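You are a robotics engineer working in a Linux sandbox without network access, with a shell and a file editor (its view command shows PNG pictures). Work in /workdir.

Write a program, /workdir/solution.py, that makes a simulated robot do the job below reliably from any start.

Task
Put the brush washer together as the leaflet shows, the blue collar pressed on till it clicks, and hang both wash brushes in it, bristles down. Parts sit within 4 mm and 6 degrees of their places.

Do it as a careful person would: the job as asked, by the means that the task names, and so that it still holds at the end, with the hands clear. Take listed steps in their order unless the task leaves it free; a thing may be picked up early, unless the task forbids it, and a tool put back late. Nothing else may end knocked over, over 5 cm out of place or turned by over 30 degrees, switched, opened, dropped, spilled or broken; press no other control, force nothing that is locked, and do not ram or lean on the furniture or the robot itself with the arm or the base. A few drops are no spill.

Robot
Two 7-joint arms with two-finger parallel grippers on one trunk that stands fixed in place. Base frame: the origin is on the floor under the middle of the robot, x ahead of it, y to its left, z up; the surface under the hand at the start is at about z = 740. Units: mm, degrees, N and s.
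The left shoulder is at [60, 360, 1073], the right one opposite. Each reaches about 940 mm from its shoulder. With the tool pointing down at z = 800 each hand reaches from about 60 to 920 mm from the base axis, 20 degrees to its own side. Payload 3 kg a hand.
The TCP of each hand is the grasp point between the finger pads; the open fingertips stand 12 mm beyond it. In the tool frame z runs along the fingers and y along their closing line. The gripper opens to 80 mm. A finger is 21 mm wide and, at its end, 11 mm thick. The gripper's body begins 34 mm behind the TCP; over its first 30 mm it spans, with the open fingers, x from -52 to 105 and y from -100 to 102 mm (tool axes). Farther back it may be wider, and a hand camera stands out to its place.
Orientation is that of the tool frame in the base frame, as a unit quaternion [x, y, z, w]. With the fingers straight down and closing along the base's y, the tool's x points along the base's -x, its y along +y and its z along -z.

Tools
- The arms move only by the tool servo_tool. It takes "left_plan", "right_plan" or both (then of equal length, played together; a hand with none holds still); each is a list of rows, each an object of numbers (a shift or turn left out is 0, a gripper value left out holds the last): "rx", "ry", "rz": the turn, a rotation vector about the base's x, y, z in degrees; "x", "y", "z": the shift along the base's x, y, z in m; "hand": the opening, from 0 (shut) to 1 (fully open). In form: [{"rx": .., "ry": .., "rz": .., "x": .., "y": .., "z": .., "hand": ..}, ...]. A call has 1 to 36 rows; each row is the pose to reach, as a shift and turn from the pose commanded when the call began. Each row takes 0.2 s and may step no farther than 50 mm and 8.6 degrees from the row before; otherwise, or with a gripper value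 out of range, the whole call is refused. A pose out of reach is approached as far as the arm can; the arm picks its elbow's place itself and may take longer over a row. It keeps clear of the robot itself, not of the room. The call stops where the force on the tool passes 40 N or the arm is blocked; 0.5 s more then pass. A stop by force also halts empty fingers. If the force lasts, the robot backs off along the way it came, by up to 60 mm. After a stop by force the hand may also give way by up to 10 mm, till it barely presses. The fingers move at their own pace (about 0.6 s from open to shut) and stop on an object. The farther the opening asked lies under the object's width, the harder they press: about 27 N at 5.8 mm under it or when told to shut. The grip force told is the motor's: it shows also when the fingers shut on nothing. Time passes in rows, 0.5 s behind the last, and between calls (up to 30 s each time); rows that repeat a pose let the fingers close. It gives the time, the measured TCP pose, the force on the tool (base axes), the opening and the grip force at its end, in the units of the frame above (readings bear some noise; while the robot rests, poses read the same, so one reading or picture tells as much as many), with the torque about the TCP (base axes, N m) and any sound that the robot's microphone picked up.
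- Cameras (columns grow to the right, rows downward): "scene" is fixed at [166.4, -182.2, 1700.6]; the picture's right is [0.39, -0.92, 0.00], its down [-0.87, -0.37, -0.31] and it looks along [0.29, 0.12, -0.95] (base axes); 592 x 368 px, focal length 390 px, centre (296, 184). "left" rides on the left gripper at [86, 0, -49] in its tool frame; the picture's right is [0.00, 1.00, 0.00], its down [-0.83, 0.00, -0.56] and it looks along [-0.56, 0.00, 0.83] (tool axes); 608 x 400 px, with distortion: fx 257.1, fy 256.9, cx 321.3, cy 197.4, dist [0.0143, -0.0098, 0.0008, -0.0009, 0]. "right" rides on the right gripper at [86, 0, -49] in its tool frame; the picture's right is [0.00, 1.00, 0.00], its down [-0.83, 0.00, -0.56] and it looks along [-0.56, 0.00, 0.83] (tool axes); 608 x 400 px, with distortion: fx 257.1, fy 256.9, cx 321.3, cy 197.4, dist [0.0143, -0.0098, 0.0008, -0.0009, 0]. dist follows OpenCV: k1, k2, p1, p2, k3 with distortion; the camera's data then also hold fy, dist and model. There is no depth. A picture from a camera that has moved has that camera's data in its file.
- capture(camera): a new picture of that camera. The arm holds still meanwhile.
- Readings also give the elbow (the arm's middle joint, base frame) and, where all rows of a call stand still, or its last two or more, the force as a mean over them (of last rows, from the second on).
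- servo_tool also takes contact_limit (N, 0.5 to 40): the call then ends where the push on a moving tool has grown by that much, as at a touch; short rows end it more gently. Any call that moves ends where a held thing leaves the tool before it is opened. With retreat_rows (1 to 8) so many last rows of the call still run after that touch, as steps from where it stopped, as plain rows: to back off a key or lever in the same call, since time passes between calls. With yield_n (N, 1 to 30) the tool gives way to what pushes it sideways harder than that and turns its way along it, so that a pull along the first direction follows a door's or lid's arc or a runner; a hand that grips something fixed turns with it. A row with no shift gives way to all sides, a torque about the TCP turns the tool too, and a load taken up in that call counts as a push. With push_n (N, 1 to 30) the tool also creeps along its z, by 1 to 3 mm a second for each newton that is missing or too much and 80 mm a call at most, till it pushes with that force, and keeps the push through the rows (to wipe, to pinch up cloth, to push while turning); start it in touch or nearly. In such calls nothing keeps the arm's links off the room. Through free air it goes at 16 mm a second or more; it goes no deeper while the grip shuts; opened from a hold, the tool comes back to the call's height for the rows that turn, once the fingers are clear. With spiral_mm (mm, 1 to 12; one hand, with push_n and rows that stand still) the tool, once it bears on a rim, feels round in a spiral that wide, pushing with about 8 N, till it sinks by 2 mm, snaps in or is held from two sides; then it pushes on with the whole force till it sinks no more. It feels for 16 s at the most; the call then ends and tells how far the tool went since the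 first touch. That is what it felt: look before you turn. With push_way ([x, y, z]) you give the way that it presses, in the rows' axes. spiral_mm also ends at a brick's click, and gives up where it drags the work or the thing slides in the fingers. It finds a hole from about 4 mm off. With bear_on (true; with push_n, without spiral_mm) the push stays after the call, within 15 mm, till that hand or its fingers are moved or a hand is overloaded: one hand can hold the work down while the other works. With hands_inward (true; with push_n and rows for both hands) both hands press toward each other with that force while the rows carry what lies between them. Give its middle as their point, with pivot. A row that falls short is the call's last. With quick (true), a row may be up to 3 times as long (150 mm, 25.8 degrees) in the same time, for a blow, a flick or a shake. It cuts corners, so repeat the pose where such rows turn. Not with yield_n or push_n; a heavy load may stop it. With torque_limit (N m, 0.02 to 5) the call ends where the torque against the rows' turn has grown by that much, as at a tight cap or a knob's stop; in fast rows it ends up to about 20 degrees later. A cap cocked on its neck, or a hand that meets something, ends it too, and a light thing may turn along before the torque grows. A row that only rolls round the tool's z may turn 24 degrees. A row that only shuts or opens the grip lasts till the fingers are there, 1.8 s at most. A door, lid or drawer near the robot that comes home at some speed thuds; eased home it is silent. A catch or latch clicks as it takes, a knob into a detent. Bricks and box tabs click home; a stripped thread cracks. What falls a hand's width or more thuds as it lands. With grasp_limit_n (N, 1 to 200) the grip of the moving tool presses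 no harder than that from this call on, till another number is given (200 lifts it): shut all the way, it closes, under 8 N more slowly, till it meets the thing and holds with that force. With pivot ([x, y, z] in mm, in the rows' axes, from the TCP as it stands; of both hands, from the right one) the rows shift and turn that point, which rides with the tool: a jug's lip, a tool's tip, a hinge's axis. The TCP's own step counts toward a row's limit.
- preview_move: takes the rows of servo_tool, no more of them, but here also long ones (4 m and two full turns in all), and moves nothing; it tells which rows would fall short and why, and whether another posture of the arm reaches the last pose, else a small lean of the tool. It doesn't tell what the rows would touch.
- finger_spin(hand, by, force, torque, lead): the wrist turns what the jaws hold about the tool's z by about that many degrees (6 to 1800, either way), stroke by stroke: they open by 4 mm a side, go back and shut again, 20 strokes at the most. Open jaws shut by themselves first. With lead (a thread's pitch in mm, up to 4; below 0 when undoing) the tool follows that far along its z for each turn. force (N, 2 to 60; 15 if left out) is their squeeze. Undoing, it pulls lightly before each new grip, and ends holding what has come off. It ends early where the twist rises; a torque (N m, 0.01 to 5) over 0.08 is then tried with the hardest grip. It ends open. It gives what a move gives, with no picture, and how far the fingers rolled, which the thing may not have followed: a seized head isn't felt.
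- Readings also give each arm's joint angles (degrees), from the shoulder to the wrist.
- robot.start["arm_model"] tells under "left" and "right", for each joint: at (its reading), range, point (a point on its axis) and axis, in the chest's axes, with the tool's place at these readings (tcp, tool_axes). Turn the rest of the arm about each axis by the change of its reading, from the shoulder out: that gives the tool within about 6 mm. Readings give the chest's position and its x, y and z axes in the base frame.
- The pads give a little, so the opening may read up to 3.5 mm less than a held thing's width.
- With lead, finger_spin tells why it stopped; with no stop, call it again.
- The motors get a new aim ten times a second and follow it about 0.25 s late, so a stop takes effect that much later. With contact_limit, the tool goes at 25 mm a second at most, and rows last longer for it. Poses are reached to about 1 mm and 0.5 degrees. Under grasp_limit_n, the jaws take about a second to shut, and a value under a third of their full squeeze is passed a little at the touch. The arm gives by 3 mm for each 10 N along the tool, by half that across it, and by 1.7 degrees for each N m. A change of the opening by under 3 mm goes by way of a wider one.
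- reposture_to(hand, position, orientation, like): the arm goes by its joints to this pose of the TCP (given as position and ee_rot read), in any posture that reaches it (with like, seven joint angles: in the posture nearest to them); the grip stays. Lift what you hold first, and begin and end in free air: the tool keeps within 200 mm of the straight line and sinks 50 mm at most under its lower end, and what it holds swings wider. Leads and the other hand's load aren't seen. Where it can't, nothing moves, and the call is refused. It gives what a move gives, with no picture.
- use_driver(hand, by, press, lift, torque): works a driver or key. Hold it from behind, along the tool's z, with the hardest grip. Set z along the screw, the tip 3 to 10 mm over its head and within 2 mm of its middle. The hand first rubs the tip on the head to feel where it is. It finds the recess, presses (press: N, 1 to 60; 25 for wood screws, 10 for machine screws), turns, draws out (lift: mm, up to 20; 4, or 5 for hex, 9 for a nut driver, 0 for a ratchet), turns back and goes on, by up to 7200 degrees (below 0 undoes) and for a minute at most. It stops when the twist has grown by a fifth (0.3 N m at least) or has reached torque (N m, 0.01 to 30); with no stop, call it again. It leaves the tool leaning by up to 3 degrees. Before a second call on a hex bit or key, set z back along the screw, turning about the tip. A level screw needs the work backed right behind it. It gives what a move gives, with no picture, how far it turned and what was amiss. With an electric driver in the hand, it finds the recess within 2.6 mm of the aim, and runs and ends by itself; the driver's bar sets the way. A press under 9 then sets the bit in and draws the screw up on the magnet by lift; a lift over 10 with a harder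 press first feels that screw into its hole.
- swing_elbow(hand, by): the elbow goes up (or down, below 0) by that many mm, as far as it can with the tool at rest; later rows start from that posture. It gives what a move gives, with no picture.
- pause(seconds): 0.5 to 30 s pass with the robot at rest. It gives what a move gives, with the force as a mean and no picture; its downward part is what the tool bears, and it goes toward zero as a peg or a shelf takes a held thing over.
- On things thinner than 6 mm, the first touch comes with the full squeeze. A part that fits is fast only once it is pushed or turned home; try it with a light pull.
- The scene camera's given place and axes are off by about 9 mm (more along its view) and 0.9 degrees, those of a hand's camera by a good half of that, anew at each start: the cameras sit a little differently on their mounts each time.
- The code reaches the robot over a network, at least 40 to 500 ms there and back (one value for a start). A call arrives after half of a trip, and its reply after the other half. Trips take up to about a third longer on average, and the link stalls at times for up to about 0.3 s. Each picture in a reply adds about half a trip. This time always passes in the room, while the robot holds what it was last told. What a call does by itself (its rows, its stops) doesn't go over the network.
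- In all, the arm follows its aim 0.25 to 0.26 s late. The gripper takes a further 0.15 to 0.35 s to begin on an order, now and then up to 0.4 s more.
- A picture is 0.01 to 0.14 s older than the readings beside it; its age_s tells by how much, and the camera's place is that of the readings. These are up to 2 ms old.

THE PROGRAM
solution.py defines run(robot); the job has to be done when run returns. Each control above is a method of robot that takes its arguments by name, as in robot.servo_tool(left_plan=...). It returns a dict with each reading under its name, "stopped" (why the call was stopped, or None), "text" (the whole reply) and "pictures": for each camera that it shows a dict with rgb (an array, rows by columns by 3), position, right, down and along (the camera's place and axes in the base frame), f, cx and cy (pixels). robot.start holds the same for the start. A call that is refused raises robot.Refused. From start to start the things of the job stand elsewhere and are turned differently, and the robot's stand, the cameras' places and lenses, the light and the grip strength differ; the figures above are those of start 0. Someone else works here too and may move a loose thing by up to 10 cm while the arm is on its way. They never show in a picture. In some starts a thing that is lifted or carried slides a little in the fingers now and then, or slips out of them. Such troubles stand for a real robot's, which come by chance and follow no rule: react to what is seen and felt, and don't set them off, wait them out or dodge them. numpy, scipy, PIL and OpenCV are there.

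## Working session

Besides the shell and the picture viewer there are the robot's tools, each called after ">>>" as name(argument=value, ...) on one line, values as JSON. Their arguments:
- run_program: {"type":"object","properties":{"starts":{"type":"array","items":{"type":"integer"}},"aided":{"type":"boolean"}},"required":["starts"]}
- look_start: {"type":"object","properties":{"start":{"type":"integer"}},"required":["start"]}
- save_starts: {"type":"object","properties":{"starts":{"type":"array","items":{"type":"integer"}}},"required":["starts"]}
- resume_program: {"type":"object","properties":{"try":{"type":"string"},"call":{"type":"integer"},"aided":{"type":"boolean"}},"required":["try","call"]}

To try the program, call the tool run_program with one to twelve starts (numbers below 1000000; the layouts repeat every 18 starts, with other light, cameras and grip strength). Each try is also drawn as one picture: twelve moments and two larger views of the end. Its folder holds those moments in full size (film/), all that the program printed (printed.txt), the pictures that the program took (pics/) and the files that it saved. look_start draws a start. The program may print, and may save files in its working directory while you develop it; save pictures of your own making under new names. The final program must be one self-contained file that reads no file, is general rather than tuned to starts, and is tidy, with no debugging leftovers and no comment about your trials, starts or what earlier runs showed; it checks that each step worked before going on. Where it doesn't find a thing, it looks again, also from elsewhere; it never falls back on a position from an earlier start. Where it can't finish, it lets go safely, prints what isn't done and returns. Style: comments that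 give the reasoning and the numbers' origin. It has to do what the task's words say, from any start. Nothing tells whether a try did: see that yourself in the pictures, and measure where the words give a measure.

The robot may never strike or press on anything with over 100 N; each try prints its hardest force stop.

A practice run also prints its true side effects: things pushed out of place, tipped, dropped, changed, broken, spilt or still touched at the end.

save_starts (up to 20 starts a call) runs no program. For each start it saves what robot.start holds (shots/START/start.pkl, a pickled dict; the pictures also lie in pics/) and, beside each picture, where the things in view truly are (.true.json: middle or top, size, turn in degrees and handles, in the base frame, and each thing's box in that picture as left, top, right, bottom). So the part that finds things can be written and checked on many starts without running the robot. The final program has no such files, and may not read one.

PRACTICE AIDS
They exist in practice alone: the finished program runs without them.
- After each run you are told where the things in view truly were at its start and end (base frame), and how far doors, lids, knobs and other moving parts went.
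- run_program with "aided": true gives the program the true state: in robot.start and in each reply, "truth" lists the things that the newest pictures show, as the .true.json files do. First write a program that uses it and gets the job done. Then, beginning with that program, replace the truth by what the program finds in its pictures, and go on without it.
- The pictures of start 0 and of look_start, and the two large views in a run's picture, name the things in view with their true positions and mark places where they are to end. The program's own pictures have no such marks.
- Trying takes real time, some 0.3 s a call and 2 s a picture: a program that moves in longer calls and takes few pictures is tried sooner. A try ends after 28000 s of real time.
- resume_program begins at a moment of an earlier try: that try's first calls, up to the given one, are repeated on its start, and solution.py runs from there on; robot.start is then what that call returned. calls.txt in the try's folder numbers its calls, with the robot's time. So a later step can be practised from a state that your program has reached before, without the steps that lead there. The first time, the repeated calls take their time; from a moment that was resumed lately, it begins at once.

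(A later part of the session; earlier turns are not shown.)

>>> run_program(starts=[174,175,176,177,178,179])

```text
start 174: the program ran to its end; ended at 482 s after 200 calls; force stops 0; side effects: none; picture: runs/046_start174/film.png
truly, at the start (base frame, mm): washer pot middle [542.0, 151.0, 789.0], turned 132.0 degrees; scrub sieve middle [474.0, 381.0, 789.0], turned -2.0 degrees; square post middle [657.0, 144.0, 764.0], turned -98.0 degrees; brush hanger middle [658.0, -35.0, 764.0], turned 55.0 degrees; green wash brush middle [497.0, -57.0, 765.0], turned -90.0 degrees; yellow wash brush middle [497.0, 8.0, 765.0], turned -90.0 degrees; splash collar middle [633.0, 366.0, 763.0], turned -23.0 degrees; brush washer leaflet middle [863.0, 67.0, 873.0], turned -93.0 degrees; brush washer board middle [547.0, 139.0, 753.0], turned -90.0 degrees
truly, at the end (base frame, mm): washer pot middle [542.0, 151.0, 789.0], turned 132.0 degrees; scrub sieve middle [551.0, 143.0, 805.0], turned -97.0 degrees; square post middle [509.0, 187.0, 831.0], turned -138.0 degrees; brush hanger middle [536.0, 157.0, 886.0], turned 132.0 degrees; green wash brush middle [562.0, 128.0, 878.0], turned 177.0 degrees; yellow wash brush middle [539.0, 155.0, 879.0], turned -63.0 degrees; splash collar middle [549.0, 142.0, 832.0], turned -59.0 degrees
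The brush washer is put together, with both brushes in it.

start 175: the program ran to its end; ended at 644 s after 247 calls; force stops 0; side effects: none; picture: runs/046_start175/film.png
truly, at the start (base frame, mm): washer pot middle [442.0, 88.0, 789.0], turned 86.0 degrees; scrub sieve middle [383.0, 250.0, 790.0], turned -95.0 degrees; square post middle [658.0, 82.0, 764.0], turned -16.0 degrees; brush hanger middle [636.0, -188.0, 753.0], turned 2.0 degrees; green wash brush middle [504.0, -123.0, 765.0], turned -88.0 degrees; yellow wash brush middle [502.0, -59.0, 765.0], turned -88.0 degrees; splash collar middle [690.0, 306.0, 760.0], turned 108.0 degrees; brush washer board middle [548.0, 74.0, 753.0], turned -88.0 degrees; brush washer leaflet middle [888.0, 28.0, 873.0], turned -90.0 degrees
truly, at the end (base frame, mm): washer pot middle [438.0, 91.0, 789.0], turned 84.0 degrees; scrub sieve middle [435.0, 79.0, 805.0], turned -97.0 degrees; square post middle [442.0, 140.0, 831.0], turned -96.0 degrees; brush hanger middle [438.0, 99.0, 886.0], turned 84.0 degrees; green wash brush middle [435.0, 63.0, 878.0], turned -174.0 degrees; yellow wash brush middle [438.0, 95.0, 879.0], turned -143.0 degrees; splash collar middle [436.0, 80.0, 832.0], turned 42.0 degrees
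hanger: the hanger is not where it was
The brush washer is put together, with both brushes in it.

start 176: the program ran to its end; ended at 545 s after 204 calls; force stops 0; side effects: none; picture: runs/046_start176/film.png
truly, at the start (base frame, mm): washer pot middle [509.0, 47.0, 789.0], turned -50.0 degrees; scrub sieve middle [581.0, 296.0, 790.0], turned -122.0 degrees; square post middle [713.0, 57.0, 764.0], turned 0.0 degrees; brush hanger middle [595.0, -175.0, 764.0], turned 3.0 degrees; green wash brush middle [537.0, -129.0, 765.0], turned -95.0 degrees; yellow wash brush middle [542.0, -65.0, 765.0], turned -95.0 degrees; splash collar middle [742.0, 205.0, 763.0], turned 131.0 degrees; brush washer board middle [603.0, 61.0, 753.0], turned -95.0 degrees; brush washer leaflet middle [951.0, 18.0, 873.0], turned -85.0 degrees
truly, at the end (base frame, mm): washer pot middle [509.0, 47.0, 789.0], turned -50.0 degrees; scrub sieve middle [502.0, 56.0, 805.0], turned 160.0 degrees; square post middle [541.0, 10.0, 831.0], turned 130.0 degrees; brush hanger middle [515.0, 41.0, 886.0], turned -50.0 degrees; green wash brush middle [491.0, 69.0, 878.0], turned -34.0 degrees; yellow wash brush middle [513.0, 43.0, 879.0], turned -24.0 degrees; splash collar middle [502.0, 56.0, 832.0], turned 110.0 degrees
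The brush washer is put together, with both brushes in it.

start 177: the program ran to its end; ended at 571 s after 199 calls; force stops 0; side effects: none; picture: runs/046_start177/film.png
truly, at the start (base frame, mm): washer pot middle [549.0, 38.0, 789.0], turned -95.0 degrees; scrub sieve middle [629.0, 277.0, 785.0], turned -87.0 degrees; square post middle [743.0, 17.0, 764.0], turned -15.0 degrees; brush hanger middle [675.0, -3.0, 764.0], turned -67.0 degrees; green wash brush middle [586.0, -185.0, 765.0], turned -90.0 degrees; yellow wash brush middle [585.0, -120.0, 765.0], turned -90.0 degrees; splash collar middle [775.0, 183.0, 763.0], turned 23.0 degrees; brush washer board middle [633.0, 11.0, 753.0], turned -90.0 degrees
truly, at the end (base frame, mm): washer pot middle [549.0, 38.0, 789.0], turned -95.0 degrees; scrub sieve middle [549.0, 49.0, 805.0], turned -144.0 degrees; square post middle [545.0, -11.0, 831.0], turned 85.0 degrees; brush hanger middle [548.0, 30.0, 886.0], turned -95.0 degrees; green wash brush middle [551.0, 68.0, 878.0], turned -39.0 degrees; yellow wash brush middle [548.0, 33.0, 879.0], turned -37.0 degrees; splash collar middle [550.0, 50.0, 832.0], turned 24.0 degrees
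The brush washer is put together, with both brushes in it.

start 178: the program ran to its end; ended at 520 s after 224 calls; force stops 0; side effects: none; picture: runs/046_start178/film.png
truly, at the start (base frame, mm): washer pot middle [605.0, 11.0, 789.0], turned 41.0 degrees; scrub sieve middle [547.0, 184.0, 793.0], turned -156.0 degrees; square post middle [715.0, -20.0, 764.0], turned -85.0 degrees; brush hanger middle [770.0, -144.0, 761.0], turned -81.0 degrees; green wash brush middle [539.0, -206.0, 765.0], turned -95.0 degrees; yellow wash brush middle [545.0, -142.0, 765.0], turned -95.0 degrees; splash collar middle [668.0, 245.0, 760.0], turned -95.0 degrees; brush washer board middle [605.0, -16.0, 753.0], turned -95.0 degrees
truly, at the end (base frame, mm): washer pot middle [604.0, 10.0, 789.0], turned 41.0 degrees; scrub sieve middle [596.0, 2.0, 805.0], turned 165.0 degrees; square post middle [641.0, 42.0, 831.0], turned -49.0 degrees; brush hanger middle [610.0, 15.0, 886.0], turned 41.0 degrees; green wash brush middle [583.0, -10.0, 878.0], turned 173.0 degrees; yellow wash brush middle [607.0, 13.0, 879.0], turned 176.0 degrees; splash collar middle [596.0, 2.0, 832.0], turned -113.0 degrees
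The brush washer is put together, with both brushes in it.

start 179: the program ran to its end; ended at 491 s after 200 calls; force stops 0; side effects: none; picture: runs/046_start179/film.png
truly, at the start (base frame, mm): washer pot middle [562.0, 20.0, 789.0], turned -168.0 degrees; scrub sieve middle [404.0, 132.0, 783.0], turned 1.0 degrees; square post middle [700.0, 58.0, 764.0], turned 54.0 degrees; brush hanger middle [723.0, -135.0, 764.0], turned 93.0 degrees; green wash brush middle [536.0, -139.0, 765.0], turned -91.0 degrees; yellow wash brush middle [537.0, -74.0, 765.0], turned -91.0 degrees; splash collar middle [707.0, 271.0, 763.0], turned -17.0 degrees; brush washer board middle [590.0, 55.0, 753.0], turned -91.0 degrees
truly, at the end (base frame, mm): washer pot middle [562.0, 21.0, 789.0], turned -168.0 degrees; scrub sieve middle [573.0, 23.0, 805.0], turned -46.0 degrees; square post middle [514.0, 11.0, 831.0], turned 12.0 degrees; brush hanger middle [554.0, 19.0, 886.0], turned -168.0 degrees; green wash brush middle [590.0, 26.0, 878.0], turned -33.0 degrees; yellow wash brush middle [557.0, 19.0, 879.0], turned -42.0 degrees; splash collar middle [573.0, 23.0, 832.0], turned -35.0 degrees
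The brush washer is put together, with both brushes in it.
```

```bash
cd /workdir; md5sum solution.py runs/045_start162/solution.py runs/046_start179/solution.py; cat runs/04[56]_*/printed.txt | grep -c slipped; grep -l slipped runs/04[56]_*/printed.txt | wc -l; python - <<'E'
from PIL import Image
import glob
ims=[]
for d in sorted(glob.glob('/workdir/runs/04[56]_start*')):
    f=sorted(glob.glob(d+'/pics/*.png'))
    im=Image.open(f[-2]).convert('RGB'); w,h=im.size
    ims.append(im.crop((w//2-90,45,w//2+120,335)).rotate(180))
W=Image.new('RGB',(210*6,290*3))
for i,im in enumerate(ims): W.paste(im,(210*(i%6),290*(i//6)))
W.save('/workdir/dev/final_sheet2.png')
E
```

```text
49bf9e53560de5343e8987b864ad7563  solution.py
49bf9e53560de5343e8987b864ad7563  runs/045_start162/solution.py
49bf9e53560de5343e8987b864ad7563  runs/046_start179/solution.py
10
6
```

View /workdir/dev/final_sheet2.png

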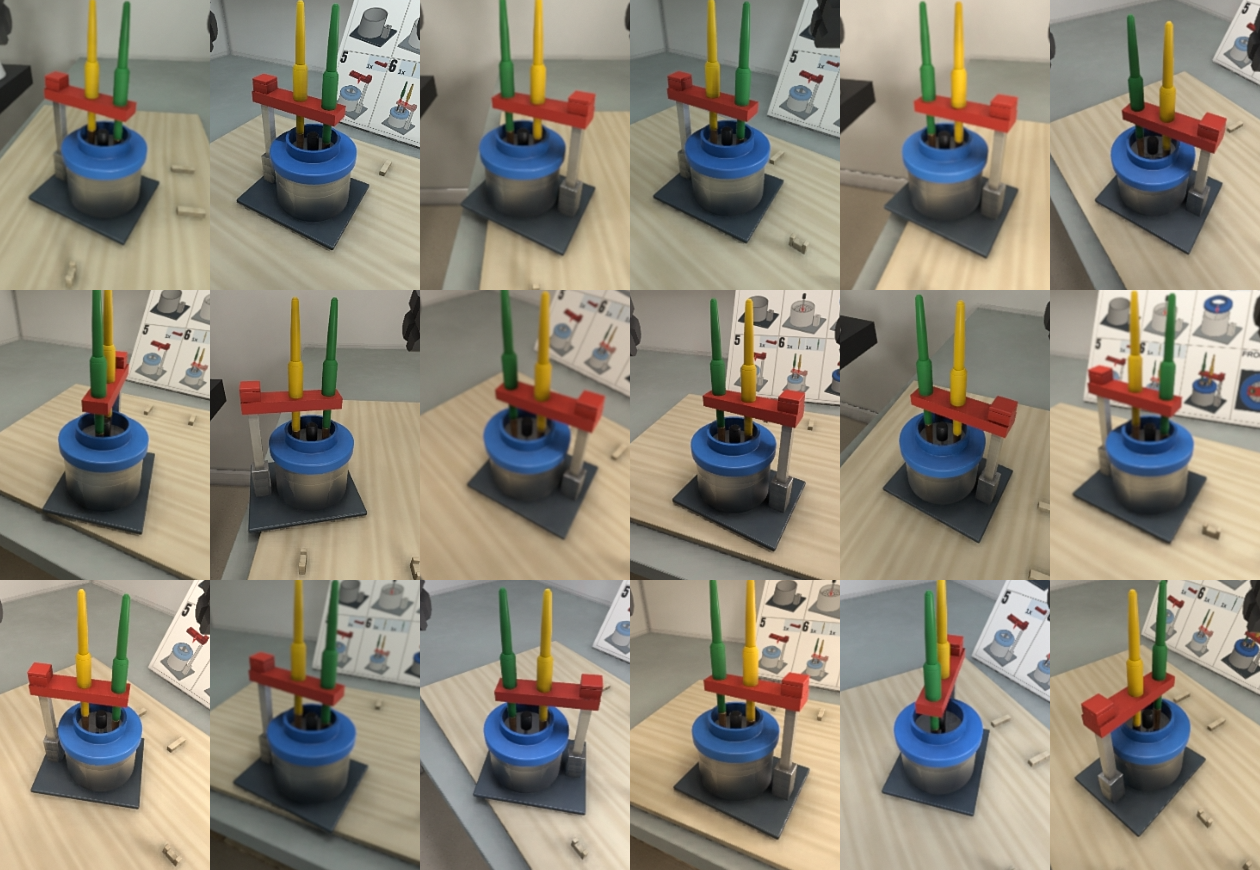

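```bash
cd /workdir && md5sum solution.py dev/final_3.py && python3 -m py_compile solution.py && echo compiles && wc -l solution.py && grep -nE "open\(|truth|pickle|imwrite|\.save\(|np\.load|TODO|DEBUG" solution.py; ls -d */ | head -20
```

```text
49bf9e53560de5343e8987b864ad7563  solution.py
49bf9e53560de5343e8987b864ad7563  dev/final_3.py
compiles
2064 solution.py
__pycache__/
dev/
pics/
runs/
shots/
src/
start0/
```

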